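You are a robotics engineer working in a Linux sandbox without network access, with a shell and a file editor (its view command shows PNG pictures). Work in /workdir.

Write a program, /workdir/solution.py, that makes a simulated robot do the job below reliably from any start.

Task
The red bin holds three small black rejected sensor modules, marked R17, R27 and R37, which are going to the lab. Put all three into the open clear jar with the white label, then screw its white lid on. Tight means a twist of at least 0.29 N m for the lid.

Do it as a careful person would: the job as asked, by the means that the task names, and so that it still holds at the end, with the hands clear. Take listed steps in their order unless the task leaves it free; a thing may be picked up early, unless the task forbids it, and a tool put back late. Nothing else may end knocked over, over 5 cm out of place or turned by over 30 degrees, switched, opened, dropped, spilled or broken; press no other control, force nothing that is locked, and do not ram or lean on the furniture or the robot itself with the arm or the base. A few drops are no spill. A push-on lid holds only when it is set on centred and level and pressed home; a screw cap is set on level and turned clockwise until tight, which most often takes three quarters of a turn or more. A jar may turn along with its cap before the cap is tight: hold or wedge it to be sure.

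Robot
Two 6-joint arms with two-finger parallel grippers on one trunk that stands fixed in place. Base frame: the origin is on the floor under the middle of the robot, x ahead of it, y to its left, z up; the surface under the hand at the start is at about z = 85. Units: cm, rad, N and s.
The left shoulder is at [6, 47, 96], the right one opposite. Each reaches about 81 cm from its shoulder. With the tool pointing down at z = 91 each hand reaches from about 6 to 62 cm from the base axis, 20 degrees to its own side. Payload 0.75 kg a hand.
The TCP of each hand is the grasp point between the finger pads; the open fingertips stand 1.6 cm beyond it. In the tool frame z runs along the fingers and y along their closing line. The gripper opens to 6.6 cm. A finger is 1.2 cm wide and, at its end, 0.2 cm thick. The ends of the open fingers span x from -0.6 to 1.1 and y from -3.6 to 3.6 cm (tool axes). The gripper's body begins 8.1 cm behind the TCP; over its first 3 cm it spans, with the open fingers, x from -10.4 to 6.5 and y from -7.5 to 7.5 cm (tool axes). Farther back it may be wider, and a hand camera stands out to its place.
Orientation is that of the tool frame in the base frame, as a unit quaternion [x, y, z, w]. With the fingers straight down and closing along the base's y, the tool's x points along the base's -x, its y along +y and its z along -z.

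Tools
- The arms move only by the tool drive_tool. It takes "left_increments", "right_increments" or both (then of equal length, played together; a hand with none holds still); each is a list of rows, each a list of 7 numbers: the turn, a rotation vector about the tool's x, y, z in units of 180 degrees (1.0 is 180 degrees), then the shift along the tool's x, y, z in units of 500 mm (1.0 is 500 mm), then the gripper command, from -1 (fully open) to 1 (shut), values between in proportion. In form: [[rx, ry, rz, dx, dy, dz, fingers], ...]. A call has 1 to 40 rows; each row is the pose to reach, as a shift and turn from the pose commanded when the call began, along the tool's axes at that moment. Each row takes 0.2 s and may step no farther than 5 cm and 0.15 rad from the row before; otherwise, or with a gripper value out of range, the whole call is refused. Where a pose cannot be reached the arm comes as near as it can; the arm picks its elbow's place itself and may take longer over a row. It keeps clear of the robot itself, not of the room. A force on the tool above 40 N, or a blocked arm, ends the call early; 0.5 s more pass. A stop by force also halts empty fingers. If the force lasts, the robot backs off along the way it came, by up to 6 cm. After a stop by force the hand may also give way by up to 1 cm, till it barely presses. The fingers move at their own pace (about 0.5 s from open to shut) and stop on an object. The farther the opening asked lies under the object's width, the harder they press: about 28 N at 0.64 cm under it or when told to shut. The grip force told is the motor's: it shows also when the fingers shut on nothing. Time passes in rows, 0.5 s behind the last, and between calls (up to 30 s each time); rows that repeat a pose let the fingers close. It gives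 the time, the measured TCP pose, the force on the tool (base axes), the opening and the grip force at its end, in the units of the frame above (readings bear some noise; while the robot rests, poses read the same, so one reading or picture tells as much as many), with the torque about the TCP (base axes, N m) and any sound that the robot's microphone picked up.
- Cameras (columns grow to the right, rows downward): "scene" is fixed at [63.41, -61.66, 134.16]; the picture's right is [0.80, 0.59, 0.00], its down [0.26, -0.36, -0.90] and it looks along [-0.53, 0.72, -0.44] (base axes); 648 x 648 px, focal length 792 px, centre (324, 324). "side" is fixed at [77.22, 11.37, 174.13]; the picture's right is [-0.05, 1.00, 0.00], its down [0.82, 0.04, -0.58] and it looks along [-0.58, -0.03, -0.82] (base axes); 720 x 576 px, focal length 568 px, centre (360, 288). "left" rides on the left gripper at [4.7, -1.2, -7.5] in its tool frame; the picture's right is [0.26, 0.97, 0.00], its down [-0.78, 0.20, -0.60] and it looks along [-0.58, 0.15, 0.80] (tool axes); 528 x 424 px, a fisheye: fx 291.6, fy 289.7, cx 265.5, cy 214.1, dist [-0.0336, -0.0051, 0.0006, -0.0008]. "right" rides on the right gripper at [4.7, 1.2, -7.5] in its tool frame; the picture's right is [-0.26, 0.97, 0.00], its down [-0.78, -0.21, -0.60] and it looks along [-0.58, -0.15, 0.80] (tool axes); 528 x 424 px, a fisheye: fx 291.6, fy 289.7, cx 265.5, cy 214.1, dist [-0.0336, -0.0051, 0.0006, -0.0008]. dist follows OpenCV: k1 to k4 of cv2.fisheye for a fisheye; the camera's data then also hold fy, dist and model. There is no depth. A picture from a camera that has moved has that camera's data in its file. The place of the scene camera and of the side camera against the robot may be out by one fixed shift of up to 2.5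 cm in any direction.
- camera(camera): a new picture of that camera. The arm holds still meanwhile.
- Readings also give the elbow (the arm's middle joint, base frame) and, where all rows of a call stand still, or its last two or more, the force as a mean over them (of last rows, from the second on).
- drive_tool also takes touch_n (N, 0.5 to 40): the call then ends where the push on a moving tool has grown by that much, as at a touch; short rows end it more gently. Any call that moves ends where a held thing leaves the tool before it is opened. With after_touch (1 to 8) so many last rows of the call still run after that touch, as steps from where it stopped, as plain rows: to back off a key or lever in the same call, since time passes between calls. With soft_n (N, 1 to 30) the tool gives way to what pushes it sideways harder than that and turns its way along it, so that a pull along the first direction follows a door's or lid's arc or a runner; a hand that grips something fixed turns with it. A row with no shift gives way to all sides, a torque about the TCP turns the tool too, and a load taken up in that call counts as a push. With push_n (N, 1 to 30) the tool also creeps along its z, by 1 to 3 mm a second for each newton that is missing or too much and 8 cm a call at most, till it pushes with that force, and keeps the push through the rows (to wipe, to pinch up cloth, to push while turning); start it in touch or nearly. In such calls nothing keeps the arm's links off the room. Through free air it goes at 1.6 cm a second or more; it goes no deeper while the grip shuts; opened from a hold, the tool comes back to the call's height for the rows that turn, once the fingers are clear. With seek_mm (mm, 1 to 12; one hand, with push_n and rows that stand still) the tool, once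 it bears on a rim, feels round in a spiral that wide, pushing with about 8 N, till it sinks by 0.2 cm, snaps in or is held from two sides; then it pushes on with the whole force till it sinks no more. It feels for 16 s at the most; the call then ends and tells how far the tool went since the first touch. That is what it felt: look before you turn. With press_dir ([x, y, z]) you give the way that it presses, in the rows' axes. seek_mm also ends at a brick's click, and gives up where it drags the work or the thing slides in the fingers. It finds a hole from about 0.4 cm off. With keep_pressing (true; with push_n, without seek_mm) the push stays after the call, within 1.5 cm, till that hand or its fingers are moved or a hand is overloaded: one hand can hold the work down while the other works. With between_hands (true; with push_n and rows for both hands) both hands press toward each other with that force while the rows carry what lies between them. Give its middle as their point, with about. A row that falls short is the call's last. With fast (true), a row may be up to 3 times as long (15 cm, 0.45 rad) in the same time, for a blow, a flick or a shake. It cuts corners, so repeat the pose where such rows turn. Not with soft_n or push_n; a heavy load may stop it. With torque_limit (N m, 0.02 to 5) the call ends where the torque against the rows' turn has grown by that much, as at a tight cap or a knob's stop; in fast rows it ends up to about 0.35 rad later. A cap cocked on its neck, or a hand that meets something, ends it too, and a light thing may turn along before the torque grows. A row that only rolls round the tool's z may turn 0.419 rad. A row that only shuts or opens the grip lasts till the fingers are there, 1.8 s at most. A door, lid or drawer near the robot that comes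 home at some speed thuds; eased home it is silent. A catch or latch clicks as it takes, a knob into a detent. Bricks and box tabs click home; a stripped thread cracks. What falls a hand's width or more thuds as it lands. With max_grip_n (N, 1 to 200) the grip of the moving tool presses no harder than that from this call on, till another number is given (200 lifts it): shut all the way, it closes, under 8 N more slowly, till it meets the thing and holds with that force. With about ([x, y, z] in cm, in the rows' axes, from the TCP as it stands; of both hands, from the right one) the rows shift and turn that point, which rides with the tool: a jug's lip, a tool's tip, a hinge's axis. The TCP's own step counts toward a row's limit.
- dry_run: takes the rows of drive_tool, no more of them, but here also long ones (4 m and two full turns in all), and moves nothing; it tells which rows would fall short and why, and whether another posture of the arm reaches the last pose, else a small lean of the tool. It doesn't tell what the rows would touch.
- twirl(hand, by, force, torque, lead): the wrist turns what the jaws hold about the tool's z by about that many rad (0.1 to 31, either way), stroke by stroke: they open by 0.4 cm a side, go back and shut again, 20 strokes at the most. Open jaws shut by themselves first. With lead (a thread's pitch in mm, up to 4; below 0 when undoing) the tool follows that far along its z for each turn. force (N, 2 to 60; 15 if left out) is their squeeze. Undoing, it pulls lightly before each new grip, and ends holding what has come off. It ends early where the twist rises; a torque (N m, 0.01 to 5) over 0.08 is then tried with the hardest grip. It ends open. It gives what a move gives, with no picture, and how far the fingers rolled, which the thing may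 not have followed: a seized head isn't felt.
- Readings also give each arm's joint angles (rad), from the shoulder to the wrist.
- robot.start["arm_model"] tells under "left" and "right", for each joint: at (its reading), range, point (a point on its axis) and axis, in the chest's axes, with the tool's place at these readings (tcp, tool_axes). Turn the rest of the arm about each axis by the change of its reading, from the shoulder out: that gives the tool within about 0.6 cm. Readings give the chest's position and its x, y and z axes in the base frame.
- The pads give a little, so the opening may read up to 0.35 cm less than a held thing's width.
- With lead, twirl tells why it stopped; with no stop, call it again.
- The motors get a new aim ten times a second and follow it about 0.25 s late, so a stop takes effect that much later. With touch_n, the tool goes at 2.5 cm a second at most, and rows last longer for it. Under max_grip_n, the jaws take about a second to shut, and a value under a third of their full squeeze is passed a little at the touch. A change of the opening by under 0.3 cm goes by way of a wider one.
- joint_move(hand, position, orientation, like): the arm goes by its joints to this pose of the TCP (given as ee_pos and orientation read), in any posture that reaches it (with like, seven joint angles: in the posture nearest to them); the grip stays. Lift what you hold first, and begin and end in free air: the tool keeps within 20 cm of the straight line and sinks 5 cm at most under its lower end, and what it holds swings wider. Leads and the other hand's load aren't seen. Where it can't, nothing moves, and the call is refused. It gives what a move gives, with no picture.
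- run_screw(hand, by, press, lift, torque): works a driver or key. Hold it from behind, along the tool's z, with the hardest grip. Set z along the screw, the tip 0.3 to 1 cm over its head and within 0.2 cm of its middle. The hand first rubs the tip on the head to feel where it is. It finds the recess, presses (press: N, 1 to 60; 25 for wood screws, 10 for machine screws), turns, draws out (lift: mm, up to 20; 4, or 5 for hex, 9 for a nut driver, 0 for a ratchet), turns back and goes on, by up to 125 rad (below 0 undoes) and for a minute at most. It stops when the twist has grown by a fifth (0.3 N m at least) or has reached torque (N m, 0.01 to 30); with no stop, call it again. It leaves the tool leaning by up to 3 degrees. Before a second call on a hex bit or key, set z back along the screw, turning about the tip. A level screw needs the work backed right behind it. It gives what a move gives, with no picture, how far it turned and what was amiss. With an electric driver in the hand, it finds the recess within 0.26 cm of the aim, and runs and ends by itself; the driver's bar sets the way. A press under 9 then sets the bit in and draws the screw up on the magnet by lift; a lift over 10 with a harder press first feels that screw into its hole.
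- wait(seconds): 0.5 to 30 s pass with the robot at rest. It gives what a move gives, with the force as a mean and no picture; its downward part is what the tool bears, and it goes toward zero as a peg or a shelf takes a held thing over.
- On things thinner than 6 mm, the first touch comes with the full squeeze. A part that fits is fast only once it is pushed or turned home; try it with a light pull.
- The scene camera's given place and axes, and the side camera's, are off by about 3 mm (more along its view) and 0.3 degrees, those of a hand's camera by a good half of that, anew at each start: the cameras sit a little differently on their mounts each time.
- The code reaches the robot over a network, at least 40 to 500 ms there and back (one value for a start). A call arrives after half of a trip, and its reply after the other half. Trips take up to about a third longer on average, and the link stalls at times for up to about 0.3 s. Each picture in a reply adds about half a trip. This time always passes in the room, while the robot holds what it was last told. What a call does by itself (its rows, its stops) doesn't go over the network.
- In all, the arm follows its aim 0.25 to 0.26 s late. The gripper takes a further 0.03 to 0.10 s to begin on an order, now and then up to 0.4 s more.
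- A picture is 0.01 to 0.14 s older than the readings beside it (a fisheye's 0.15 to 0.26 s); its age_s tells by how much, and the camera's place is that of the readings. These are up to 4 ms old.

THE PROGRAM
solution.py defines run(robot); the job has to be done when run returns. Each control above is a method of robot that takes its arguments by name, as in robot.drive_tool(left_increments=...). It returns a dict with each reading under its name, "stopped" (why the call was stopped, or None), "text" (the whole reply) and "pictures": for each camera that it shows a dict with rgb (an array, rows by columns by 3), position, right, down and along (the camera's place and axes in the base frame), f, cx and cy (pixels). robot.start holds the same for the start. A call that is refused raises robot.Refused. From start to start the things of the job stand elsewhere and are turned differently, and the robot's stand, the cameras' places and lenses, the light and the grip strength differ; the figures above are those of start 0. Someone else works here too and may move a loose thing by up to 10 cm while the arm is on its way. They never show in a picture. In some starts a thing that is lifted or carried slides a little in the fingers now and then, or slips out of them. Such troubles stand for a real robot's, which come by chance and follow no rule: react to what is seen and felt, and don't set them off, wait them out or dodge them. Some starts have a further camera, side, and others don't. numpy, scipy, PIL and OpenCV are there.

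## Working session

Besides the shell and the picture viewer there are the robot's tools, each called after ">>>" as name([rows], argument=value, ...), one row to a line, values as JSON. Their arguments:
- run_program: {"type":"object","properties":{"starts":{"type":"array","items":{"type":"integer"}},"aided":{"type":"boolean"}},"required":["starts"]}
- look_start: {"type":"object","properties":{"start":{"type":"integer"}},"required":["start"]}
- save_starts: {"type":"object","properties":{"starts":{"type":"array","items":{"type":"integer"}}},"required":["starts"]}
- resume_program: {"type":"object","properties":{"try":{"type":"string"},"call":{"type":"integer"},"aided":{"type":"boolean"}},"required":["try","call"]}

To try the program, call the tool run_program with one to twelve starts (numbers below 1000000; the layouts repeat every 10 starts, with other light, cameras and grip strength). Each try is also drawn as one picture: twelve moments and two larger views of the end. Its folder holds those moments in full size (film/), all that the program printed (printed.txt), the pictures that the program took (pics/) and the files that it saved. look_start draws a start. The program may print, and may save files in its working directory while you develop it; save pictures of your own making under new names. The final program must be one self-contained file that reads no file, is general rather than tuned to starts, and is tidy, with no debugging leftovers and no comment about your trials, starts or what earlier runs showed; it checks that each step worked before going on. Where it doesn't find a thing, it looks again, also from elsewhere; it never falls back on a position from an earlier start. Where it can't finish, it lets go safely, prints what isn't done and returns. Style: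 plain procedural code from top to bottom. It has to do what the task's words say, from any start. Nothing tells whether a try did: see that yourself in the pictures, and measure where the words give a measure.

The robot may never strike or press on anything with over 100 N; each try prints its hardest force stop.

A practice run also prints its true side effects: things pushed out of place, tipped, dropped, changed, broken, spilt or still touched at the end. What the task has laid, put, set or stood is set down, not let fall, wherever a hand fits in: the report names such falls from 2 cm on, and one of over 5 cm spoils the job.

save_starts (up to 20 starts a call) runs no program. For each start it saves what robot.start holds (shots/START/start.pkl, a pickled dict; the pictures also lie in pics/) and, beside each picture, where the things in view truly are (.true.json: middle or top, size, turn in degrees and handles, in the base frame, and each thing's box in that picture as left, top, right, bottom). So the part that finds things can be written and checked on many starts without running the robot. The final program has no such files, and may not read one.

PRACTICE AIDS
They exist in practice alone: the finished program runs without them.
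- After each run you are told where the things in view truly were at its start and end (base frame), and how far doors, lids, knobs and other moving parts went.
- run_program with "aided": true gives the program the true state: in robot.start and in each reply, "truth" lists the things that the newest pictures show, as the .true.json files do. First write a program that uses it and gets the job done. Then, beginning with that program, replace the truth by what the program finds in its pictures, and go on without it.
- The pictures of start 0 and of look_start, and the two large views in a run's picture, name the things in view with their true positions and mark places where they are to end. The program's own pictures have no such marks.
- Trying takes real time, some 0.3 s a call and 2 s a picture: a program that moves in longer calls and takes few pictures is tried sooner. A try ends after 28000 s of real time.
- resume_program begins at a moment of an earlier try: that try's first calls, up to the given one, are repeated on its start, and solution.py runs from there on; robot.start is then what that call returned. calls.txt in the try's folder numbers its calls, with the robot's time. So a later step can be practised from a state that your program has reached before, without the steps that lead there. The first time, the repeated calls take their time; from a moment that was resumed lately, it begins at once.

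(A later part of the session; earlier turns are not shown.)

```bash
cd /workdir && for d in runs/023*; do grep -E "^(l|r) " $d/trace.txt; echo; done
```

```text
l 40 0 45.2 [0.12 0.98 0.51 0.16 0.08 0.31] [0.97 1.05 1.05 0.85] [0.44 0.7  0.55 0.35]
l 50 0 54.2 [0.13 0.98 0.27 0.07 0.24 0.28] [0.71 0.97 1.31 0.94] [-0.22  0.18  0.78  0.33]
l 55 0 59.1 [0.08 1.12 0.44 0.05 0.03 0.13] [1.34 1.34 0.74 1.05] [ 0.76  1.04 -0.22  0.18]
l 60 12 58.7 [ 0.06  0.9  -0.18  0.23  0.5   0.13] [0.77 0.65 1.2  1.  ] [-0.56 -0.65  0.41  0.07]
l 64.3 20 59.1 [0.16 1.13 0.31 0.1  0.22 0.17] [1.   0.97 1.31 1.26] [-0.05 -0.05  0.7   0.64]
l 58 30 51.6 [0.07 1.03 0.3  0.34 0.23 0.02] [1.   1.05 1.   1.08] [0.1  0.38 0.3  0.41]
l 69 50 55.5 [0.06 1.21 0.5  0.35 0.03 0.02] [1.23 1.23 1.23 1.14] [0.5  0.55 0.5  0.44]
l 64 76 45.3 [ 0.09  1.09  0.29 -0.38  0.36  0.52] [1.14 1.   1.11 1.11] [0.3  0.24 0.24 0.38]
r 40 0 45.3 [0.21 0.88 0.34 0.11 0.38 0.31] [0.91 0.85 0.94 0.8 ] [0.3  0.27 0.55 0.24]
r 50 0 54.8 [0.21 1.11 0.51 0.08 0.23 0.2 ] [0.94 1.2  1.08 1.23] [0.3  0.67 0.3  0.78]
r 55 0 58.5 [0.12 1.31 0.65 0.13 0.11 0.18] [1.51 1.05 1.34 1.34] [0.9  0.01 0.81 0.87]
r 60 12 59.1 [0.14 1.18 0.49 0.2  0.07 0.15] [1.23 1.4  1.   1.08] [0.61 1.01 0.04 0.3 ]
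r 64.3 20 58.7 [0.2  1.1  0.1  0.09 0.43 0.27] [1.26 1.05 1.2  0.91] [ 0.21 -0.05  0.44 -0.19]
r 58 30 51.2 [ 0.19  1.08  0.46 -0.01  0.21  0.23] [1.05 1.11 1.11 1.05] [0.5  0.41 0.5  0.44]
r 69 50 55.5 [0.18 1.24 0.55 0.09 0.14 0.14] [1.08 1.34 1.4  1.14] [0.33 0.78 0.84 0.24]
r 64 76 45.3 [ 0.13  1.13  0.38 -0.42  0.28  0.37] [1.2  1.2  0.97 1.17] [0.47 0.55 0.18 0.33]

l 40 0 45.3 [0.19 0.84 0.41 0.11 0.32 0.33] [0.85 0.8  0.8  0.91] [0.41 0.35 0.38 0.5 ]
l 50 0 54.4 [0.2  1.06 0.43 0.07 0.29 0.28] [0.94 1.08 1.05 1.17] [0.24 0.5  0.44 0.53]
l 55 0 59.0 [0.08 1.17 0.64 0.26 0.13 0.22] [1.26 1.14 1.14 1.14] [0.87 0.61 0.61 0.47]
l 60 12 59.0 [0.15 1.21 0.63 0.07 0.03 0.17] [1.14 1.26 1.17 1.26] [0.61 0.76 0.44 0.7 ]
l 64.3 20 58.9 [0.11 1.24 0.6  0.21 0.1  0.14] [1.2  1.46 1.26 1.05] [0.5  0.98 0.64 0.3 ]
l 58 30 51.3 [0.15 1.03 0.54 0.11 0.18 0.13] [1.08 1.08 1.03 0.94] [0.7  0.67 0.55 0.24]
l 69 50 55.4 [0.12 1.17 0.4  0.28 0.35 0.15] [1.34 1.14 1.14 1.05] [0.7  0.38 0.3  0.21]
l 64 76 45.4 [ 0.15  1.    0.43 -0.38  0.29  0.56] [1. 1. 1. 1.] [0.47 0.47 0.41 0.35]
r 40 0 45.2 [0.17 1.07 0.38 0.13 0.2  0.36] [1.05 1.   1.14 1.08] [0.35 0.3  0.5  0.38]
r 50 0 54.4 [0.14 0.98 0.   0.11 0.43 0.17] [1.   1.   1.   0.94] [ 0.04  0.01  0.01 -0.05]
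r 55 0 58.8 [0.21 1.15 0.02 0.1  0.43 0.26] [1.26 0.94 1.2  1.2 ] [ 0.21 -0.25  0.1   0.04]
r 60 12 58.8 [0.09 1.17 0.   0.17 0.36 0.15] [1.   0.91 1.37 1.4 ] [-0.13 -0.45  0.24  0.35]
r 64.3 20 58.9 [0.16 1.23 0.11 0.14 0.48 0.21] [1.2  1.2  1.2  1.31] [-0.05  0.1   0.07  0.33]
r 58 30 51.4 [0.17 1.25 0.41 0.15 0.23 0.23] [1.28 1.23 1.28 1.2 ] [0.44 0.38 0.5  0.33]
r 69 50 55.4 [0.13 1.42 0.44 0.23 0.15 0.05] [1.51 1.46 1.31 1.4 ] [0.7  0.41 0.21 0.44]
r 64 76 45.2 [ 0.13  1.21  0.47 -0.16  0.03  0.33] [1.2  1.2  1.26 1.2 ] [0.47 0.47 0.5  0.44]
```

```bash
cd /workdir && wc -l src/* && cat src/a_base.py src/b_cam.py
```

```text
  172 src/a_base.py
  191 src/b_cam.py
  187 src/c_find.py
  245 src/d_move.py
  481 src/e_job.py
 1276 total
"""Put the three rejected modules from the red bin into the clear jar and screw its lid on.

Lengths are in cm and places in the base frame. Angles handed to aim() are in degrees, all others in rad.
"""
from itertools import product
from types import SimpleNamespace

import cv2
import numpy as np
from scipy.optimize import minimize
from scipy.spatial import ConvexHull
from scipy.spatial.transform import Rotation

TABLE = 85.0
UP = np.array([0.0, 0.0, 1.0])

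# Sizes of the things.
JAR_RADIUS, JAR_HEIGHT, MOUTH_RADIUS = 2.8, 8.8, 2.1
LID_RADIUS, LID_HEIGHT = 2.6, 1.5
MODULES, MODULE_HEIGHT = 3, 0.9
ROUND = np.array([[np.cos(angle), np.sin(angle), 0] for angle in np.arange(12) * np.pi / 6])
BIN_CORNERS = np.array([[x, y * side, z] for side in (-1, 1) for x, y, z in [
    (9.25, 4.2, 5.0), (-5.0, 4.2, 5.0), (-9.25, 3.9, 2.4), (-8.2, 3.9, 0.0), (9.2, 3.9, 0.0)]])
BIN_OUTSIDE, BIN_INSIDE, BIN_FLOOR = np.array([9.25, 4.2]), np.array([8.5, 3.7]), 0.3

# Circles to find things by: the white ring round the jar's neck, and the lid's top on the table and on the jar.
RING = SimpleNamespace(radius=2.5, tube=0.15, height=7.25)
LYING_LID = SimpleNamespace(radius=LID_RADIUS, tube=0.0, height=LID_HEIGHT)
SCREWED_LID = SimpleNamespace(radius=LID_RADIUS, tube=0.0, height=JAR_HEIGHT + 0.4)

# The part of the table that is searched.
AREA = (18, -46), (68, 38)

# Twists in N m: what counts as tight, and what is aimed for.
TIGHT, SNUG = 0.29, 0.45

# The arms. A soft joint trails its command by LAG, plus or minus FRICTION as it moves.
JOINTS = [0, 1, 3, 4, 5, 6]
LAG = np.radians([0, -1.3, -0.36, 0, 0, 0])
FRICTION = np.radians([0.12, 0.98, 0.30, 0.13, 0.16, 0.2])
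OPEN = 6.6
PAD = np.array([0.3, 0.0, 1.15])
CAMERA = np.array([4.7, 0.0, -7.5])
CLEAR = TABLE + JAR_HEIGHT + 2.7

# Distances from shoulder to wrist: up to which an arm works with ease, and the most that is asked of it.
EASY, FAR = 56.0, 59.8

# Outermost points of a hand in the tool frame: fingertips, knuckles, rail and the two cameras.
HAND = np.array([[x, y * side, z] for side in (-1, 1) for x, y, z in [
    (-0.2, 3.5, 1.6), (0.8, 3.5, 1.6), (-2.3, 6.2, -4.2), (2.7, 6.2, -4.2), (-2.3, 7.5, -8.1), (2.3, 7.5, -8.1),
    (6.5, 2.3, -7.0), (6.5, 2.3, -9.5), (-11, 2.1, -9.5), (-11, 2.1, -13.5)]])

# How far an arm may be from its readings: joint offsets, shift, and turn and shift of its camera.
ARM_ERROR = np.r_[np.radians([1, 1, 1.5, 3, 3, 3]), [0.3] * 3, np.radians([0.2] * 3), [0.12] * 3]
HAND_VIEW_ERROR = np.r_[np.radians([0.15] * 3), [0.1] * 3]
FIXED_VIEW_ERROR = np.r_[np.radians([0.3] * 3), [2.0] * 3]

world = SimpleNamespace()


class GiveUp(Exception):
    """A step cannot be done."""


class Slipped(Exception):
    """What a hand held has left its fingers."""


# ---------------------------------------------------------------- kinematics

def turn(vector):
    return Rotation.from_rotvec(vector).as_matrix()


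def turn_of(matrix):
    return Rotation.from_matrix(matrix).as_rotvec()


def aim(yaw, tilt=0.0, sideways=0.0):
    """Tool axes with the fingers down, then leaned by tilt toward the bearing yaw and sideways to its left."""
    return turn(UP * np.radians(yaw)) @ turn(np.radians([sideways, -tilt, 0])) @ np.diag([-1.0, 1.0, -1.0])


def make_arm(start, name):
    model = start["arm_model"][name]
    chest = np.array(start["chest position"])
    axes = np.array(model["axis"])[JOINTS]
    return SimpleNamespace(
        name=name, axes=axes / np.linalg.norm(axes, axis=1, keepdims=True),
        points=np.array(model["point"])[JOINTS] + chest, at=np.array(model["at"])[JOINTS],
        limits=np.array(model["range"])[JOINTS], tcp=np.array(model["tcp"]) + chest,
        tool=turn(turn_of(np.array(model["tool_axes"]).T)),
        error=np.zeros(len(ARM_ERROR)), slack=LAG.copy(), grip=-1.0, parked=False, taken_at=None)


def forward(arm, q):
    """The tool's place, axes and Jacobian at these joint angles, by the arm's model."""
    R, t, axes, points = np.eye(3), np.zeros(3), [], []
    for axis, point, Q in zip(arm.axes, arm.points, turn(arm.axes * (q - arm.at)[:, None])):
        axes.append(R @ axis)
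        points.append(R @ point + t)
        t = t + R @ (point - Q @ point)
        R = R @ Q
    p = R @ arm.tcp + t
    return p, R @ arm.tool, np.vstack([np.cross(axes, p - np.array(points)).T, np.array(axes).T])


def true_forward(arm, q):
    """The same for joint readings, with the arm's measured errors."""
    p, R, J = forward(arm, q + arm.error[:6])
    return p + arm.error[6:9], R, J


def inverse(arm, p, R, q):
    """Joint readings near q that bring the tool to a pose, and how far they fall short of it."""
    weight = np.array([1, 1, 1, 20, 20, 20.0])
    for _ in range(40):
        p0, R0, J = true_forward(arm, q)
        miss, J = np.r_[p - p0, turn_of(R @ R0.T)] * weight, J * weight[:, None]
        if np.abs(miss).max() < 5e-3:
            break
        step = np.linalg.solve(J.T @ J + 0.3 * np.eye(6), J.T @ miss)
        q = np.clip(q + step * min(1, 0.3 / np.abs(step).max()), arm.limits[:, 0] + 0.03, arm.limits[:, 1] - 0.03)
    return q, np.abs(miss).max()


def joints(arm):
    return np.array(world.reading[arm.name + "_joint angles"])[JOINTS]


def pose(arm):
    return true_forward(arm, joints(arm))[:2]


def width(arm):
    return world.reading[arm.name + "_gripper_width"]


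def stretch(arm, p, R):
    """How far the wrist is from the shoulder with the tool at this pose."""
    return np.linalg.norm(p - R[:, 2] * np.linalg.norm(arm.tcp - arm.points[4]) - arm.points[1])


def heading(arm, p):
    """The bearing of a place from the arm's shoulder, in degrees."""
    return np.degrees(np.arctan2(p[1] - arm.points[0, 1], p[0] - arm.points[0, 0]))


def yaw_of(R):
    return np.degrees(np.arctan2(-R[0, 1], R[1, 1]))


def wrapped(degrees):
    return (degrees + 180) % 360 - 180


def level(bearing):
    return np.array([np.cos(np.radians(bearing)), np.sin(np.radians(bearing)), 0.0])


def apart(a, b):
    """The level distance between places."""
    return np.linalg.norm((a - b)[..., :2], axis=-1)


def finger_corners(opening, side):
    """Corners of one finger in the tool frame."""
    sections = [(1.6, -0.2, 0.8, 0.2), (-4.2, -2.3, 2.7, 2.8), (-8.1, -2.3, 2.7, 3.0)]
    return np.array([[x, side * (opening / 2 + y), z]
                     for z, x0, x1, thick in sections for x in (x0, x1) for y in (0, thick)])


# ---------------------------------------------------------------- cameras

def make_view(picture, arm=None):
    """A picture with its camera's model; a hand's camera is placed by that arm's joints."""
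    view = SimpleNamespace(
        rgb=np.ascontiguousarray(picture["rgb"]), arm=arm, error=np.zeros(6),
        given_p=np.array(picture["position"], float),
        given_R=turn(turn_of(np.stack([picture["right"], picture["down"], picture["along"]], 1))),
        focal=np.array([picture["f"], picture.get("fy", picture["f"])]),
        centre=np.array([picture["cx"], picture["cy"]]),
        lens=np.r_[picture["dist"][::-1], 1] if picture.get("model") == "fisheye" else None)
    view.q = joints(arm) if arm else None
    place_view(view)
    view.clear = cv2.erode(np.ones(view.rgb.shape[:2], np.uint8), np.ones((7, 7), np.uint8), borderValue=0)
    if arm:
        p, R = pose(arm)
        for side in (-1, 1):
            view.clear[covered(view, p + finger_corners(width(arm), side) @ R.T)] = 0
        view.clear[pixel_rays(view) @ view.R[:, 2] < 0.54] = 0
        view.clear = cv2.erode(view.clear, np.ones((9, 9), np.uint8))
    return view


def place_view(view):
    """Set where the camera truly was; returns how its turn and shift depend on the arm's errors."""
    p, R, slope = view.given_p, view.given_R, None
    if view.arm:
        p0, R0, _ = forward(view.arm, view.q)
        p1, R1, J = true_forward(view.arm, view.q)
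        p = p1 + R1 @ (R0.T @ (p - p0) + view.arm.error[12:])
        R = R1 @ turn(view.arm.error[9:12]) @ R0.T @ R
        none = np.zeros((3, 3))
        slope = np.block([[J[3:], none, R1, none], [J[:3] + np.cross(J[3:].T, p - p1).T, np.eye(3), none, R1]])
    view.p, view.R = p + view.error[3:], turn(view.error[:3]) @ R
    return slope


def project(view, points):
    local = (np.asarray(points, float) - view.p) @ view.R
    if view.lens is None:
        return local[..., :2] / np.maximum(local[..., 2:], 1e-3) * view.focal + view.centre
    off = np.hypot(local[..., 0], local[..., 1]) + 1e-9
    angle = np.minimum(np.arctan2(off, local[..., 2]), 1.5)
    return local[..., :2] * (angle * np.polyval(view.lens, angle ** 2) / off)[..., None] * view.focal + view.centre


def rays(view, pixels):
    flat = (np.asarray(pixels, float) - view.centre) / view.focal
    off = np.linalg.norm(flat, axis=-1, keepdims=True) + 1e-9
    angle = np.arctan(off)
    if view.lens is not None:
        for _ in range(6):
            angle = off / np.polyval(view.lens, angle ** 2)
    return np.concatenate([flat * np.sin(angle) / off, np.cos(angle)], -1) @ view.R.T


def pixel_rays(view):
    return rays(view, np.indices(view.rgb.shape[:2])[::-1].transpose(1, 2, 0))


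def covered(view, corners):
    """Which pixels a convex body covers."""
    planes = ConvexHull(corners).equations
    slope = pixel_rays(view)[::2, ::2] @ planes[:, :3].T
    reach = -(planes[:, :3] @ view.p + planes[:, 3]) / np.where(slope == 0, 1e-9, slope)
    hit = np.where(slope < 0, reach, 0).max(-1) < np.where(slope > 0, reach, np.inf).min(-1)
    return cv2.resize(hit.astype(np.uint8), view.rgb.shape[1::-1], interpolation=cv2.INTER_NEAREST) > 0


def sample(image, pixels, smooth=cv2.INTER_LINEAR):
    pixels = pixels.astype(np.float32)
    return cv2.remap(image, pixels[..., 0], pixels[..., 1], smooth)


def plane_grid(low, high, z, per_cm):
    """Points of a level plane, x down the rows and y along the columns."""
    x, y = (np.arange(low[i], high[i], 1 / per_cm) for i in (0, 1))
    return np.stack(np.broadcast_arrays(x[:, None], y[None, :], z), -1)


def sharpness(view, points):
    """Pixels that a level cm takes up at these points, the worse way round."""
    way = points - view.p
    return view.focal[0] * np.abs(way[..., 2]) / (way ** 2).sum(-1)


# ---------------------------------------------------------------- calibration

def match_marks(views, search):
    """Find marks on the table again in the other views: their places and the (view, mark, pixel) sightings."""
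    per_cm, half = 6, 9
    span = int(search * per_cm)
    grid = plane_grid((16, -62), (88, 52), TABLE, per_cm)
    maps, usable = [], []
    for view in views:
        pixels = project(view, grid)
        grey = np.log(np.maximum(sample(view.rgb[..., 1].astype(np.float32), pixels, cv2.INTER_CUBIC), 0) + 20)
        maps.append(cv2.GaussianBlur(grey, (0, 0), 1) - cv2.GaussianBlur(grey, (0, 0), 5))
        seen = sample(view.clear, pixels, cv2.INTER_NEAREST) * (sharpness(view, grid) > 2)
        usable.append(cv2.erode(seen, np.ones((17, 17), np.uint8)))
    marks, sightings = [], []
    for i, view in enumerate(views):
        inner = np.pad(usable[i][half + span:-half - span, half + span:-half - span], half + span)
        corners = cv2.goodFeaturesToTrack(maps[i], 70, 0.003, 12, mask=inner, blockSize=7)
        for col, row in [] if corners is None else corners[:, 0].astype(int):
            patch = maps[i][row - half:row + half + 1, col - half:col + half + 1]
            found = []
            for j, other in enumerate(views):
                if j == i or not usable[j][row, col]:
                    continue
                window = maps[j][row - half - span:row + half + span + 1, col - half - span:col + half + span + 1]
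                peak = lone_peak(cv2.matchTemplate(window, patch, cv2.TM_CCOEFF_NORMED))
                if peak is not None and usable[j][row + int(peak[0]) - span, col + int(peak[1]) - span]:
                    found.append((j, len(marks), *project(other, grid[row, col] + np.r_[(peak - span) / per_cm, 0])))
            if found:
                sightings += [(i, len(marks), *project(view, grid[row, col]))] + found
                marks.append(grid[row, col])
    return np.array(marks), np.array(sightings)


def lone_peak(score):
    """Row and column of the one clear peak of a correlation, or None."""
    _, best, _, (col, row) = cv2.minMaxLoc(score)
    if best < 0.8 or min(row, col) == 0 or max(row, col) == len(score) - 1:
        return None
    before, after = score[[row - 1, row], [col, col - 1]], score[[row + 1, row], [col, col + 1]]
    score[max(0, row - 4):row + 5, max(0, col - 4):col + 5] = 0
    if score.max() > best - 0.1:
        return None
    return np.array([row, col]) + 0.5 * (before - after) / (before + after - 2 * best - 1e-9)


def adjust(views, marks, sightings):
    """Bundle adjustment of the arms' errors, the views and the marks.

    Returns how many good sightings each view has, and the marks that surely lie on the table.
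    """
    arms, count, size = [world.left, world.right], len(views), len(ARM_ERROR)
    which, mark = sightings[:, 0].astype(int), sightings[:, 1].astype(int)
    local = np.zeros((len(sightings), 3))
    for i, view in enumerate(views):
        local[which == i] = rays(view, sightings[which == i, 2:]) @ view.R
    focal = np.array([view.focal[0] for view in views])[which, None]
    spread = np.concatenate([ARM_ERROR] * 2 + [HAND_VIEW_ERROR if view.arm else FIXED_VIEW_ERROR for view in views])
    for round_ in range(24):
        chain = np.c_[np.zeros((6 * count, 2 * size)), np.eye(6 * count)]
        for i, view in enumerate(views):
            slope = place_view(view)
            if view.arm:
                first = size * (view.arm is world.right)
                chain[6 * i:6 * i + 6, first:first + size] = slope
        way = marks[mark] - np.array([view.p for view in views])[which]
        distance = np.linalg.norm(way, axis=1, keepdims=True)
        way /= distance
        seen = np.einsum("nij,nj->ni", np.array([view.R for view in views])[which], local)
        miss = (way - seen) * focal
        by_mark = (np.eye(3) - way[:, :, None] * way[:, None, :]) * (focal / distance)[..., None]
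        by_view = np.concatenate([np.cross(np.eye(3), seen[:, None, :] * focal[..., None]), -by_mark], 2)
        weight = 2 / (1 + (miss ** 2).sum(1) / max(0.7, 8 * 0.7 ** round_) ** 2)
        rows = np.concatenate([by_view, by_mark, miss[..., None]], 2)
        normal = np.zeros((len(marks), count, 10, 10))
        normal[mark, which] = weight[:, None, None] * rows.transpose(0, 2, 1) @ rows
        views_part, marks_part = normal.sum(0), normal.sum(1)
        both = normal[:, :, :6, 6:9].reshape(len(marks), 6 * count, 3)

        # Marks lie on the table or above it, never under it.
        height = marks[:, 2] - TABLE
        band = max(0.08, 0.7 * 0.8 ** round_) * np.where(height > 0, 1, 3)
        hold = 1 / band.min() ** 2 / (1 + (height / band) ** 2) ** 2 + 0.05
        marks_part[:, 8, 8] += hold
        marks_part[:, 8, 9] += hold * height

        solve_marks = np.linalg.inv(marks_part[:, 6:9, 6:9] + 1e-3 * np.eye(3))
        reduced = both @ solve_marks
        matrix = -np.tensordot(reduced, both, ([0, 2], [0, 2]))
        for i in range(count):
            matrix[6 * i:6 * i + 6, 6 * i:6 * i + 6] += views_part[i, :6, :6]
        gradient = views_part[:, :6, 9].ravel() - np.einsum("nik,nk->i", reduced, marks_part[:, 6:9, 9])
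        errors = np.concatenate([item.error for item in arms + views])
        step = -np.linalg.solve(chain.T @ matrix @ chain + np.diag(spread ** -2),
                                chain.T @ gradient + errors / spread ** 2)
        marks -= np.einsum("nij,nj->ni", solve_marks, marks_part[:, 6:9, 9] + both.transpose(0, 2, 1) @ (chain @ step))
        for item in arms + views:
            item.error, step = item.error + step[:len(item.error)], step[len(item.error):]
    for view in views:
        place_view(view)
    good = np.linalg.norm(miss, axis=1) < 1.5
    on_table = (np.bincount(mark[good], minlength=len(marks)) >= 3) & (np.abs(marks[:, 2] - TABLE) < 0.2)
    return np.bincount(which[good], minlength=count), marks[on_table]
```

```bash
cd /workdir && cat src/d_move.py
```

```text
# ---------------------------------------------------------------- moving

def send(arm, commands, **options):
    """Drive through these joint commands; returns why the call was stopped, or None."""
    p0, R0, _ = forward(arm, joints(arm) + arm.slack)
    rows = []
    for command in commands:
        p, R, _ = forward(arm, command)
        rows.append([float(v) for v in (*turn_of(R0.T @ R) / np.pi, *R0.T @ (p - p0) / 50, arm.grip)])
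    world.reading = world.robot.drive_tool(**{arm.name + "_increments": rows}, **options)
    stop = world.reading["stopped"]
    if stop:
        arm.slack = LAG.copy()
        if "left the tool" in stop:
            raise Slipped(f"the {arm.name} hand lost its hold")
    return stop


def follow(arm, path, lean=False):
    """Go along a path of joint readings, leading each joint by its friction. With lean the lead stays on."""
    start = last = joints(arm)
    side, commands = np.zeros(6), []
    for q in path:
        moving = np.abs(q - last) > np.radians(0.05)
        side, last = np.where(moving, np.sign(q - last), side), np.where(moving, q, last)
        commands.append(q + LAG + side * FRICTION)
    commands += [commands[-1]] * 3 + ([] if lean else [path[-1] + LAG])
    stop = send(arm, commands)
    q = joints(arm)
    if lean and not stop:
        arm.slack = commands[-1] - q
    elif not stop:
        moved = (q - start) * side > np.radians(0.15)
        arm.slack = np.where(moved, LAG, LAG + side * np.minimum((path[-1] - q) * side, 0))
    return stop


def trace(arm, legs, lean=False):
    """Move the tool along straight legs, each a (place, axes, rows), in one go."""
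    (p0, R0), path = pose(arm), [joints(arm)]
    for p, R, count in legs:
        swivel = turn_of(R @ R0.T)
        for part in np.arange(1, count + 1) / count:
            path.append(inverse(arm, p0 + (p - p0) * part, turn(swivel * part) @ R0, path[-1])[0])
        p0, R0 = p, R
    return follow(arm, path[1:], lean)


def move(arm, p, R, step=2.5, within=None, lean=False):
    """Move the tool in a straight line, and again while it ends farther off than within; returns how far off."""
    for _ in range(4 if within else 1):
        p0, R0 = pose(arm)
        count = np.ceil(max(np.linalg.norm(p - p0) / step, np.linalg.norm(turn_of(R @ R0.T)) / 0.09))
        stop = trace(arm, [(p, R, int(np.clip(count, 1, 35)))], lean)
        if stop or not within or np.abs(pose(arm)[0] - p).max() < within:
            break
    return np.linalg.norm(pose(arm)[0] - p)


def nudge(arm, change):
    """Add to the joint commands, whatever the arm leans on."""
    count = int(np.ceil(np.abs(change).max() / 0.1))
    start, command = joints(arm), joints(arm) + arm.slack
    if not send(arm, [command + change * min(1, row / count) for row in range(1, count + 4)]):
        arm.slack = command + change - joints(arm)
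    return joints(arm) - start


def lowest(arm, q):
    p, R, _ = true_forward(arm, q)
    return p[2] + (HAND @ R[2]).min()


def aloft(arm, p, R):
    """The place at or over p where the hand clears everything on the table, drawn in if that is out of reach."""
    p = np.r_[p[:2], max(p[2], CLEAR - (HAND @ R[2]).min())]
    while stretch(arm, p, R) > FAR - 0.5:
        p -= 0.25 * level(heading(arm, p))
    return p


def travel(arm, p, R):
    """Rise clear of everything on the table, swing over by the joints, and end aloft of the pose."""
    if lowest(arm, joints(arm)) < CLEAR - 0.7:
        move(arm, aloft(arm, *pose(arm)), pose(arm)[1])
    p = aloft(arm, p, R)
    bearing = heading(arm, p)
    seed = np.array([np.radians(bearing) * arm.axes[0, 2], 0.3, 1.5, 0, 1.3 - 1.4 * np.arccos(min(1, -R[2, 2])),
                     np.radians(wrapped(bearing - yaw_of(R))) * arm.axes[0, 2]])
    start, goal = joints(arm), inverse(arm, p, R, seed)[0]
    count = max(2, int(np.ceil(np.abs(goal - start) @ [20, 20, 16, 10, 11, 9])))
    path = np.linspace(start, goal, count + 1)[1:]
    for q in path[:-1]:
        q[1] -= max(0, CLEAR - 0.7 - lowest(arm, q)) / abs(true_forward(arm, q)[2][2, 1])
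    for part in np.array_split(path, -(-count // 35)):
        if follow(arm, part):
            raise GiveUp(f"the {arm.name} arm was stopped on its way")
    arm.parked = False


def park(arm):
    if not arm.parked:
        side = 1 if arm is world.left else -1
        travel(arm, np.array([21, 35 * side, 108.0]), aim(-35 * side))
        arm.parked = True


def other(arm):
    return world.right if arm is world.left else world.left


def fingers(arm, opening, force=200):
    """Set the opening (0 shuts the grip with that force); returns the opening read."""
    arm.grip, arm.taken_at = float(np.clip(1 - 2 * opening / OPEN, -1, 1)), None
    send(arm, [joints(arm) + arm.slack], max_grip_n=force)
    return width(arm)


def look(arm):
    """A new picture from this arm's hand."""
    world.reading = world.robot.wait(seconds=0.5)
    if arm.grip > 0.99 and width(arm) < 0.4:
        raise Slipped(f"the {arm.name} hand lost its hold")
    return make_view(world.robot.camera(camera=arm.name)["pictures"][arm.name], arm)


def touch_down(arm, p, R):
    """Lower the tool to a little under p until it bears on something; returns the height where it stopped."""
    move(arm, p - 0.55 * UP, R, step=0.4, lean=True)
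    return pose(arm)[0][2]


def put_back(arm):
    """Set what the hand holds down where it was taken from."""
    p, R = arm.taken_at
    travel(arm, p - 9 * R[:, 2], R)
    move(arm, p - 1.2 * R[:, 2], R, step=1.5, within=0.3)
    touch_down(arm, p, R)
    fingers(arm, width(arm) + 1.2)
    move(arm, p - 6 * R[:, 2], R, step=1)


# ---------------------------------------------------------------- room for the hands

def hand_points(opening):
    """Points all over the fingers and along the outer edges of the rest of the hand, in the tool frame."""
    points = [HAND[HAND[:, 2] < -5] * [1, part, 1] for part in (1, 0.6, 0.2)]
    for side in (-1, 1):
        corners = finger_corners(opening, side)
        points.append(np.linspace(corners[:4], corners[4:8], 12).reshape(-1, 3))
        points.append(np.linspace(corners[4:8], corners[8:], 4).reshape(-1, 3))
    return np.vstack(points)


def is_clear(points, margin, bin_=None, jar=None, lid=None, held_jar=None, modules=()):
    """Whether the points keep this far from the bin ("inside" or "outside" it) and from the things at these places."""
    tops = []
    if bin_:
        wall = np.interp((points - world.bin.place) @ world.bin.axes[:, 0], *BIN_CORNERS[[2, 1]].T[[0, 2]])
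        tops.append((~in_bin(points, BIN_INSIDE - margin) if bin_ == "inside" else
                     in_bin(points, BIN_OUTSIDE + margin), wall))
    if jar is not None:
        tops.append((apart(points, jar) < JAR_RADIUS + margin, JAR_HEIGHT + 0.4))
    if lid is not None:
        tops.append((apart(points, lid) < LID_RADIUS + margin, LID_HEIGHT))
    if held_jar is not None:
        p, R, inward = hold_pose(held_jar)
        back, aside = (p - points) @ inward, np.abs((points - p) @ R[:, 1])
        tops.append(((back > -2 - margin) & (aside < 7.5 + margin), np.where(back > 3, 22, JAR_HEIGHT)))
    for module in modules:
        off = np.abs((points - module.place) @ turn(UP * np.radians(module.bearing))[:, :2])
        tops.append(((off < np.array([module.length, module.breadth]) / 2 + margin).all(1), BIN_FLOOR + MODULE_HEIGHT))
    return not any((over & (points[:, 2] < TABLE + top + margin)).any() for over, top in tops)


def plan_grasp(arm, point, opening, yaws, leans, margin=0.0, **things):
    """The easiest way to bring the pads to a point, from (yaw, cost) and (tilt, sideways) choices, or None."""
    points, choices = hand_points(opening) - PAD, []
    leaned = np.array([aim(0, *lean) for lean in leans])
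    for yaw, yaw_cost in yaws:
        roll = abs(wrapped(yaw - heading(arm, point)))
        for R, (tilt, sideways) in zip(turn(UP * np.radians(yaw)) @ leaned, leans if roll < 150 else []):
            reach = stretch(arm, point - R @ PAD, R)
            cost = yaw_cost + abs(tilt) / 20 + abs(sideways) / 4 + roll / 100 + max(0, reach - EASY) / 3
            if reach < FAR:
                choices.append((cost, R))
    side = "inside" if in_bin(point, BIN_INSIDE) else "outside"
    for cost, R in sorted(choices, key=lambda choice: choice[0]):
        placed = point + points @ R.T
        if placed[points[:, 2] < -3, 2].min() > TABLE + 1 and is_clear(placed, margin, side, **things):
            return SimpleNamespace(arm=arm, point=point, opening=opening, R=R, cost=cost)
    return None


def plan_module_grasp(module, others):
    """The best grasp of a module: across its breadth if there is room, else off its middle or along its length."""
    middle, off = module.place + MODULE_HEIGHT / 2 * UP, 0.24 * module.length * level(module.bearing)
    ways = [(0, middle, 0, module.breadth), (1.5, middle + off, 0, module.breadth),
            (1.5, middle - off, 0, module.breadth), (2, middle, 90, module.length)]
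    leans = [(tilt, sideways) for tilt in range(-32, 45, 4) for sideways in range(-12, 13, 3)]
    best = None
    for margin, risk in ((0.2, 0), (-0.2, 3), (-0.7, 6)):
        for (extra, point, across, size), arm in product(ways, (world.left, world.right)):
            if best and best.cost <= risk + extra:
                continue
            yaws = [(module.bearing + across + flip + skew, risk + extra + abs(skew) / 10)
                    for flip in (0, 180) for skew in (0, -12, 12, -24, 24)]
            plan = plan_grasp(arm, point, size + 1.2, yaws, leans, margin, jar=world.jar, lid=world.lid, modules=others)
            if plan and (not best or plan.cost < best.cost):
                best = plan
    return best


def plan_lid_grasp(jar):
    """The grasp of the lid from straight above while the left hand holds the jar on this place, or None."""
    yaws = [(yaw, abs(wrapped(yaw - heading(world.left, jar))) / 60) for yaw in range(-180, 180, 15)]
    return plan_grasp(world.right, world.lid + 0.7 * UP, OPEN, yaws, [(0, 0)], 0.5, jar=jar, held_jar=jar)


def hold_pose(jar):
    """Where the left hand holds a jar on this place from the side, and the level way it comes in along."""
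    bearing = heading(world.left, jar)
    return jar + 5.4 * UP - 0.2 * level(bearing), aim(bearing, 76), level(bearing)


def can_work_at(jar, margin=0.0):
    """Whether both hands reach a jar on this place with ease, with room to hold it and to take the lid."""
    p, R, inward = hold_pose(jar)
    hand = p + hand_points(OPEN) @ R.T
    return (30 < stretch(world.right, jar + 13 * UP, aim(0)) < EASY - margin
            and 30 < stretch(world.left, jar + 12 * UP, aim(heading(world.left, jar), 50)) < EASY - margin
            and is_clear(np.vstack([hand - back * inward for back in (0, 3, 6, 8)]), 0.8 + margin, "outside",
                         lid=world.lid)
            and all(plan_lid_grasp(jar + margin * way) for way in ROUND[::3]))


def work_place():
    """The nearest free place where the jar can be worked on."""
    spots = plane_grid(world.jar[:2] - 24, world.jar[:2] + 24, TABLE, 1).reshape(-1, 3)
    for spot in sorted(spots[spots[:, 0] > world.front], key=lambda spot: apart(spot, world.jar)):
        if (is_clear(spot + JAR_RADIUS * ROUND, 2.5, "outside", lid=world.lid)
                and (apart(world.dark, spot) < JAR_RADIUS + 1).sum() < 25 and can_work_at(spot, 0.7)):
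            return spot
    raise GiveUp("there is no place for the jar that both hands reach")
```

```bash
cd /workdir && cat src/c_find.py
```

```text
# ---------------------------------------------------------------- finding round things

def edges_of(view):
    """A smoothed logarithm of the picture, and how sure an edge each pixel is."""
    if not hasattr(view, "edges"):
        smooth = cv2.GaussianBlur(np.log(view.rgb.astype(np.float32) + 25), (0, 0), 0.9)
        power = sum(cv2.Sobel(smooth, -1, dx, 1 - dx, scale=1 / 8) ** 2 for dx in (0, 1)).sum(2)
        view.edges = smooth, power / (power + 8 * np.median(power[view.clear > 0]) + 1e-5)
    return view.edges


def circle_votes(views, grid, radii):
    """For each point of a level grid, how well the views show circles of these radii round it (1 at best)."""
    per_cm = 1 / (grid[1, 0, 0] - grid[0, 0, 0])
    half = int(max(radii) * per_cm) + 3
    across = (np.arange(-half, half + 1)[:, None] + 1j * np.arange(-half, half + 1)) / per_cm
    ring = sum(np.exp(-((np.abs(across) - radius) * per_cm / 0.8) ** 2) for radius in radii)
    ring /= ring.sum()
    facing = ring * np.exp(2j * np.angle(across))
    votes, seen = np.zeros(grid.shape[:2], complex), np.zeros(grid.shape[:2])
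    for view in views:
        smooth, sure = edges_of(view)
        pixels = project(view, grid)
        flat = sample(smooth, pixels)
        way = ((cv2.Sobel(flat, -1, 0, 1) + 1j * cv2.Sobel(flat, -1, 1, 0)) ** 2).sum(2)
        visible = sample(view.clear, pixels, cv2.INTER_NEAREST) * np.clip(sharpness(view, grid) / 3 - 0.5, 0, 1)
        votes += way / (np.abs(way) + 1e-9) * sample(sure, pixels) * visible
        seen += visible
    score = cv2.filter2D(votes.real, -1, facing.real) + cv2.filter2D(votes.imag, -1, facing.imag)
    return score / (cv2.filter2D(seen, -1, ring) + 0.1 * len(views))


def circle_support(view, centres, circle, axes):
    """Edge contrast along a circle (or both sides of a thin ring) round each centre, and the share in sight."""
    angle = np.linspace(0, 2 * np.pi, 72, endpoint=False)
    points = centres[:, None] + circle.radius * np.c_[np.cos(angle), np.sin(angle)] @ axes[:, :2].T
    middle = project(view, points)
    along = np.roll(middle, 1, 1) - np.roll(middle, -1, 1)
    along /= np.linalg.norm(along, axis=2, keepdims=True)
    across = along[..., ::-1] * [1, -1]
    wide = circle.tube * view.focal[0] / np.linalg.norm(points - view.p, axis=2, keepdims=True)
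    smooth, total, seen = edges_of(view)[0], [], []
    for pixels in [middle + wide * across, middle - wide * across] if circle.tube else [middle]:
        step = [np.abs(sample(smooth, pixels + way) - sample(smooth, pixels - way)).sum(2) for way in (across, along)]
        visible = sample(view.clear, pixels, cv2.INTER_NEAREST)
        total.append(visible * (step[0] - step[1]) / (step[0] + step[1] + 0.2))
        seen.append(visible)
    return np.mean(total, (0, 2)), np.mean(seen, (0, 2))


def fit_circle(views, guess, circle, reach, axes=np.eye(3)):
    """The centre of the best circle within about reach of the guess, and its contrast (1 at best)."""
    centre = np.array(guess, float)
    sight = (centre - views[-1].p) / np.linalg.norm(centre - views[-1].p)
    right = np.cross(views[-1].R[:, 1], sight)
    right /= np.linalg.norm(right)
    basis = np.array([right, np.cross(sight, right), sight])
    for side, depth, count in ((reach, min(reach, 0.8), int(reach / 0.07) | 1), (0.12, 0.4, 7), (0.04, 0.12, 7)):
        moves = np.meshgrid(*[np.linspace(-side, side, count)] * 2, np.linspace(-depth, depth, 7))
        centres = centre + np.stack(moves, -1).reshape(-1, 3) @ basis
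        total, seen = np.sum([circle_support(view, centres, circle, axes) for view in views], 0)
        best = total.argmax()
        centre = centres[best]
    return centre, total[best] / max(seen[best], 0.4)


def find_circle(views, circle, avoid=None):
    """The place on the table under the best such circle in the views, or None."""
    grid = plane_grid(*AREA, TABLE + circle.height, 8)
    votes = circle_votes(views, grid, {circle.radius - circle.tube, circle.radius + circle.tube})
    if avoid is not None:
        votes[apart(grid, avoid) < JAR_RADIUS] = 0
    if votes.max() < 0.35:
        return None
    centre, _ = fit_circle(views, grid[np.unravel_index(votes.argmax(), votes.shape)], circle, 0.3)
    return np.r_[centre[:2], TABLE]


def refind_circle(view, circle, place):
    """The place under a circle that is expected over this place, from one near view, or None."""
    expected = place + UP * circle.height
    centre, contrast = fit_circle([view], expected, circle, 1.3)
    if contrast < 0.25:
        return None
    # One view tells the direction well and the distance badly, so take that from the known height.
    sight, trust = centre - view.p, np.array([1, 1, 9])
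    centre += sight * ((expected - centre) * trust @ sight) / (sight * trust @ sight)
    return np.r_[centre[:2], TABLE]


# ---------------------------------------------------------------- finding the bin and the modules

def disc(size):
    return cv2.getStructuringElement(cv2.MORPH_ELLIPSE, (int(size) | 1,) * 2)


def flattened(view, grid):
    """The view laid on a level grid: what is in sight, what is red, and what is darker or paler than round about."""
    pixels, per_cm = project(view, grid), 1 / apart(grid[1, 0], grid[0, 0])
    rgb = sample(view.rgb, pixels)
    visible = (sample(view.clear, pixels, cv2.INTER_NEAREST) > 0) & (sharpness(view, grid) > 3)
    rgb[~visible] = np.median(view.rgb[view.clear > 0], 0)
    both = np.array([rgb, cv2.medianBlur(rgb, int(5 * per_cm) | 1)], float)
    redness = (both[..., 0] - both[..., 1:].max(-1)) / (both[..., 0] + both[..., 1:].max(-1) + 40)
    red = cv2.fillPoly(np.zeros(visible.shape, np.uint8), outlines(visible & (redness[0] > 0.18)), 1)
    return SimpleNamespace(
        visible=visible, red=visible & (red > 0),
        dark=visible & (both[0, ..., 0] < 0.5 * both[1, ..., 0]) & (redness[0] < 0.25),
        pale=visible & (redness[1] > 0.12) & (redness[0] < 0.4 * redness[1]))


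def outlines(mask):
    return cv2.findContours(mask.astype(np.uint8), cv2.RETR_EXTERNAL, cv2.CHAIN_APPROX_NONE)[0]


def box_of(outline, grid):
    """Centre, bearing of the long side, length and breadth of the box round an outline on a grid."""
    corners = cv2.boxPoints(cv2.minAreaRect(outline))[:, ::-1] * (grid[1, 0, 0] - grid[0, 0, 0])
    short, long = sorted((corners[1] - corners[0], corners[2] - corners[1]), key=np.linalg.norm)
    return (grid[0, 0] + np.r_[corners.mean(0), 0], np.degrees(np.arctan2(long[1], long[0])),
            np.linalg.norm(long), np.linalg.norm(short))


def find_bin(views):
    """The red bin's place and axes (x toward its high end) by its outline in the views, or None."""
    per_cm = 8
    grid = plane_grid(*AREA, TABLE, per_cm)
    flats = [flattened(view, grid) for view in views]
    red, seen = sum(flat.red * 1 for flat in flats), sum(flat.visible * 1 for flat in flats)
    outline = max(outlines(red > 0.6 * seen), key=cv2.contourArea, default=None)
    if outline is None or cv2.contourArea(outline) < 70 * per_cm ** 2:
        return None
    sums = [(view, np.where(flat.red, 1, -1.0 * flat.visible)) for view, flat in zip(views, flats) if flat.red.any()]

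    def mismatch(guess):
        corners = np.r_[guess[:2], TABLE] + BIN_CORNERS @ turn(UP * guess[2] / 6).T
        total = 0
        for view, agree in sums:
            shadow = view.p + (corners - view.p) * (TABLE - view.p[2]) / (corners[:, 2:] - view.p[2])
            hull = cv2.convexHull(((shadow - grid[0, 0])[:, 1::-1] * per_cm * 16).astype(np.int32))
            inside = cv2.fillConvexPoly(np.zeros(agree.shape, np.uint8), hull, 1, shift=4)
            total -= cv2.mean(agree, inside)[0] * cv2.countNonZero(inside)
        return total

    centre, bearing, _, _ = box_of(outline, grid)
    starts = [np.r_[centre[:2], 6 * np.radians(bearing + flip)] for flip in (0, 180)]
    best = min((minimize(mismatch, start, method="Nelder-Mead", options=dict(
        initial_simplex=start + np.r_[np.zeros((1, 3)), np.eye(3)], xatol=0.02, fatol=5)) for start in starts),
        key=lambda fit: fit.fun).x
    return SimpleNamespace(place=np.r_[best[:2], TABLE], axes=turn(UP * best[2] / 6))


def in_bin(points, half_size):
    return (np.abs((points - world.bin.place) @ world.bin.axes[:, :2]) < half_size).all(-1)


def dark_things(views):
    """Places on the table where something dark lies from the start: trays, tools and holes."""
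    grid = plane_grid(*AREA, TABLE + 0.5, 4)
    flats = [flattened(view, grid) for view in views]
    dark = sum(flat.dark * 1 for flat in flats) > 0.3 * sum(flat.visible * 1 for flat in flats)
    return grid[cv2.morphologyEx(dark.astype(np.uint8), cv2.MORPH_OPEN, np.ones((3, 3), np.uint8)) > 0]


def find_modules(view, around, radius):
    """The rejected modules near a place, nearest first: black blobs on the bin's floor, or new ones on the table."""
    per_cm = 14
    grid = plane_grid(around[:2] - radius, around[:2] + radius, TABLE + 0.65, per_cm)
    flat = flattened(view, grid)
    foreign = flat.dark | (in_bin(grid, BIN_INSIDE) & flat.pale)
    foreign = cv2.morphologyEx(foreign.astype(np.uint8), cv2.MORPH_CLOSE, disc(0.3 * per_cm))
    jar = world.jar + (JAR_RADIUS + 0.2) * np.vstack([ROUND, ROUND + 3 * UP])
    behind_jar = sample(covered(view, jar).astype(np.uint8), project(view, grid), cv2.INTER_NEAREST) > 0
    whole = cv2.erode((flat.visible & ~behind_jar).astype(np.uint8), disc(5), borderValue=0)
    found = []
    for outline in outlines(foreign):
        place, bearing, length, breadth = box_of(outline, grid)
        if not (1.3 < length < 4 and 0.8 < breadth < 2.9 and whole[outline[:, 0, 1], outline[:, 0, 0]].all()):
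            continue
        blob = cv2.fillPoly(np.zeros_like(foreign), [outline], 1) > 0
        solid = blob.sum() / per_cm ** 2 > max(1.1, 0.45 * length * breadth) and flat.dark[blob].mean() > 0.2
        inside = in_bin(place, BIN_INSIDE)
        if solid and (inside or apart(world.dark, place).min(initial=9) > 1.2):
            found.append(SimpleNamespace(place=np.r_[place[:2], TABLE + BIN_FLOOR * inside], bearing=bearing,
                                         length=length, breadth=breadth))
    return sorted(found, key=lambda module: apart(module.place, around))
```

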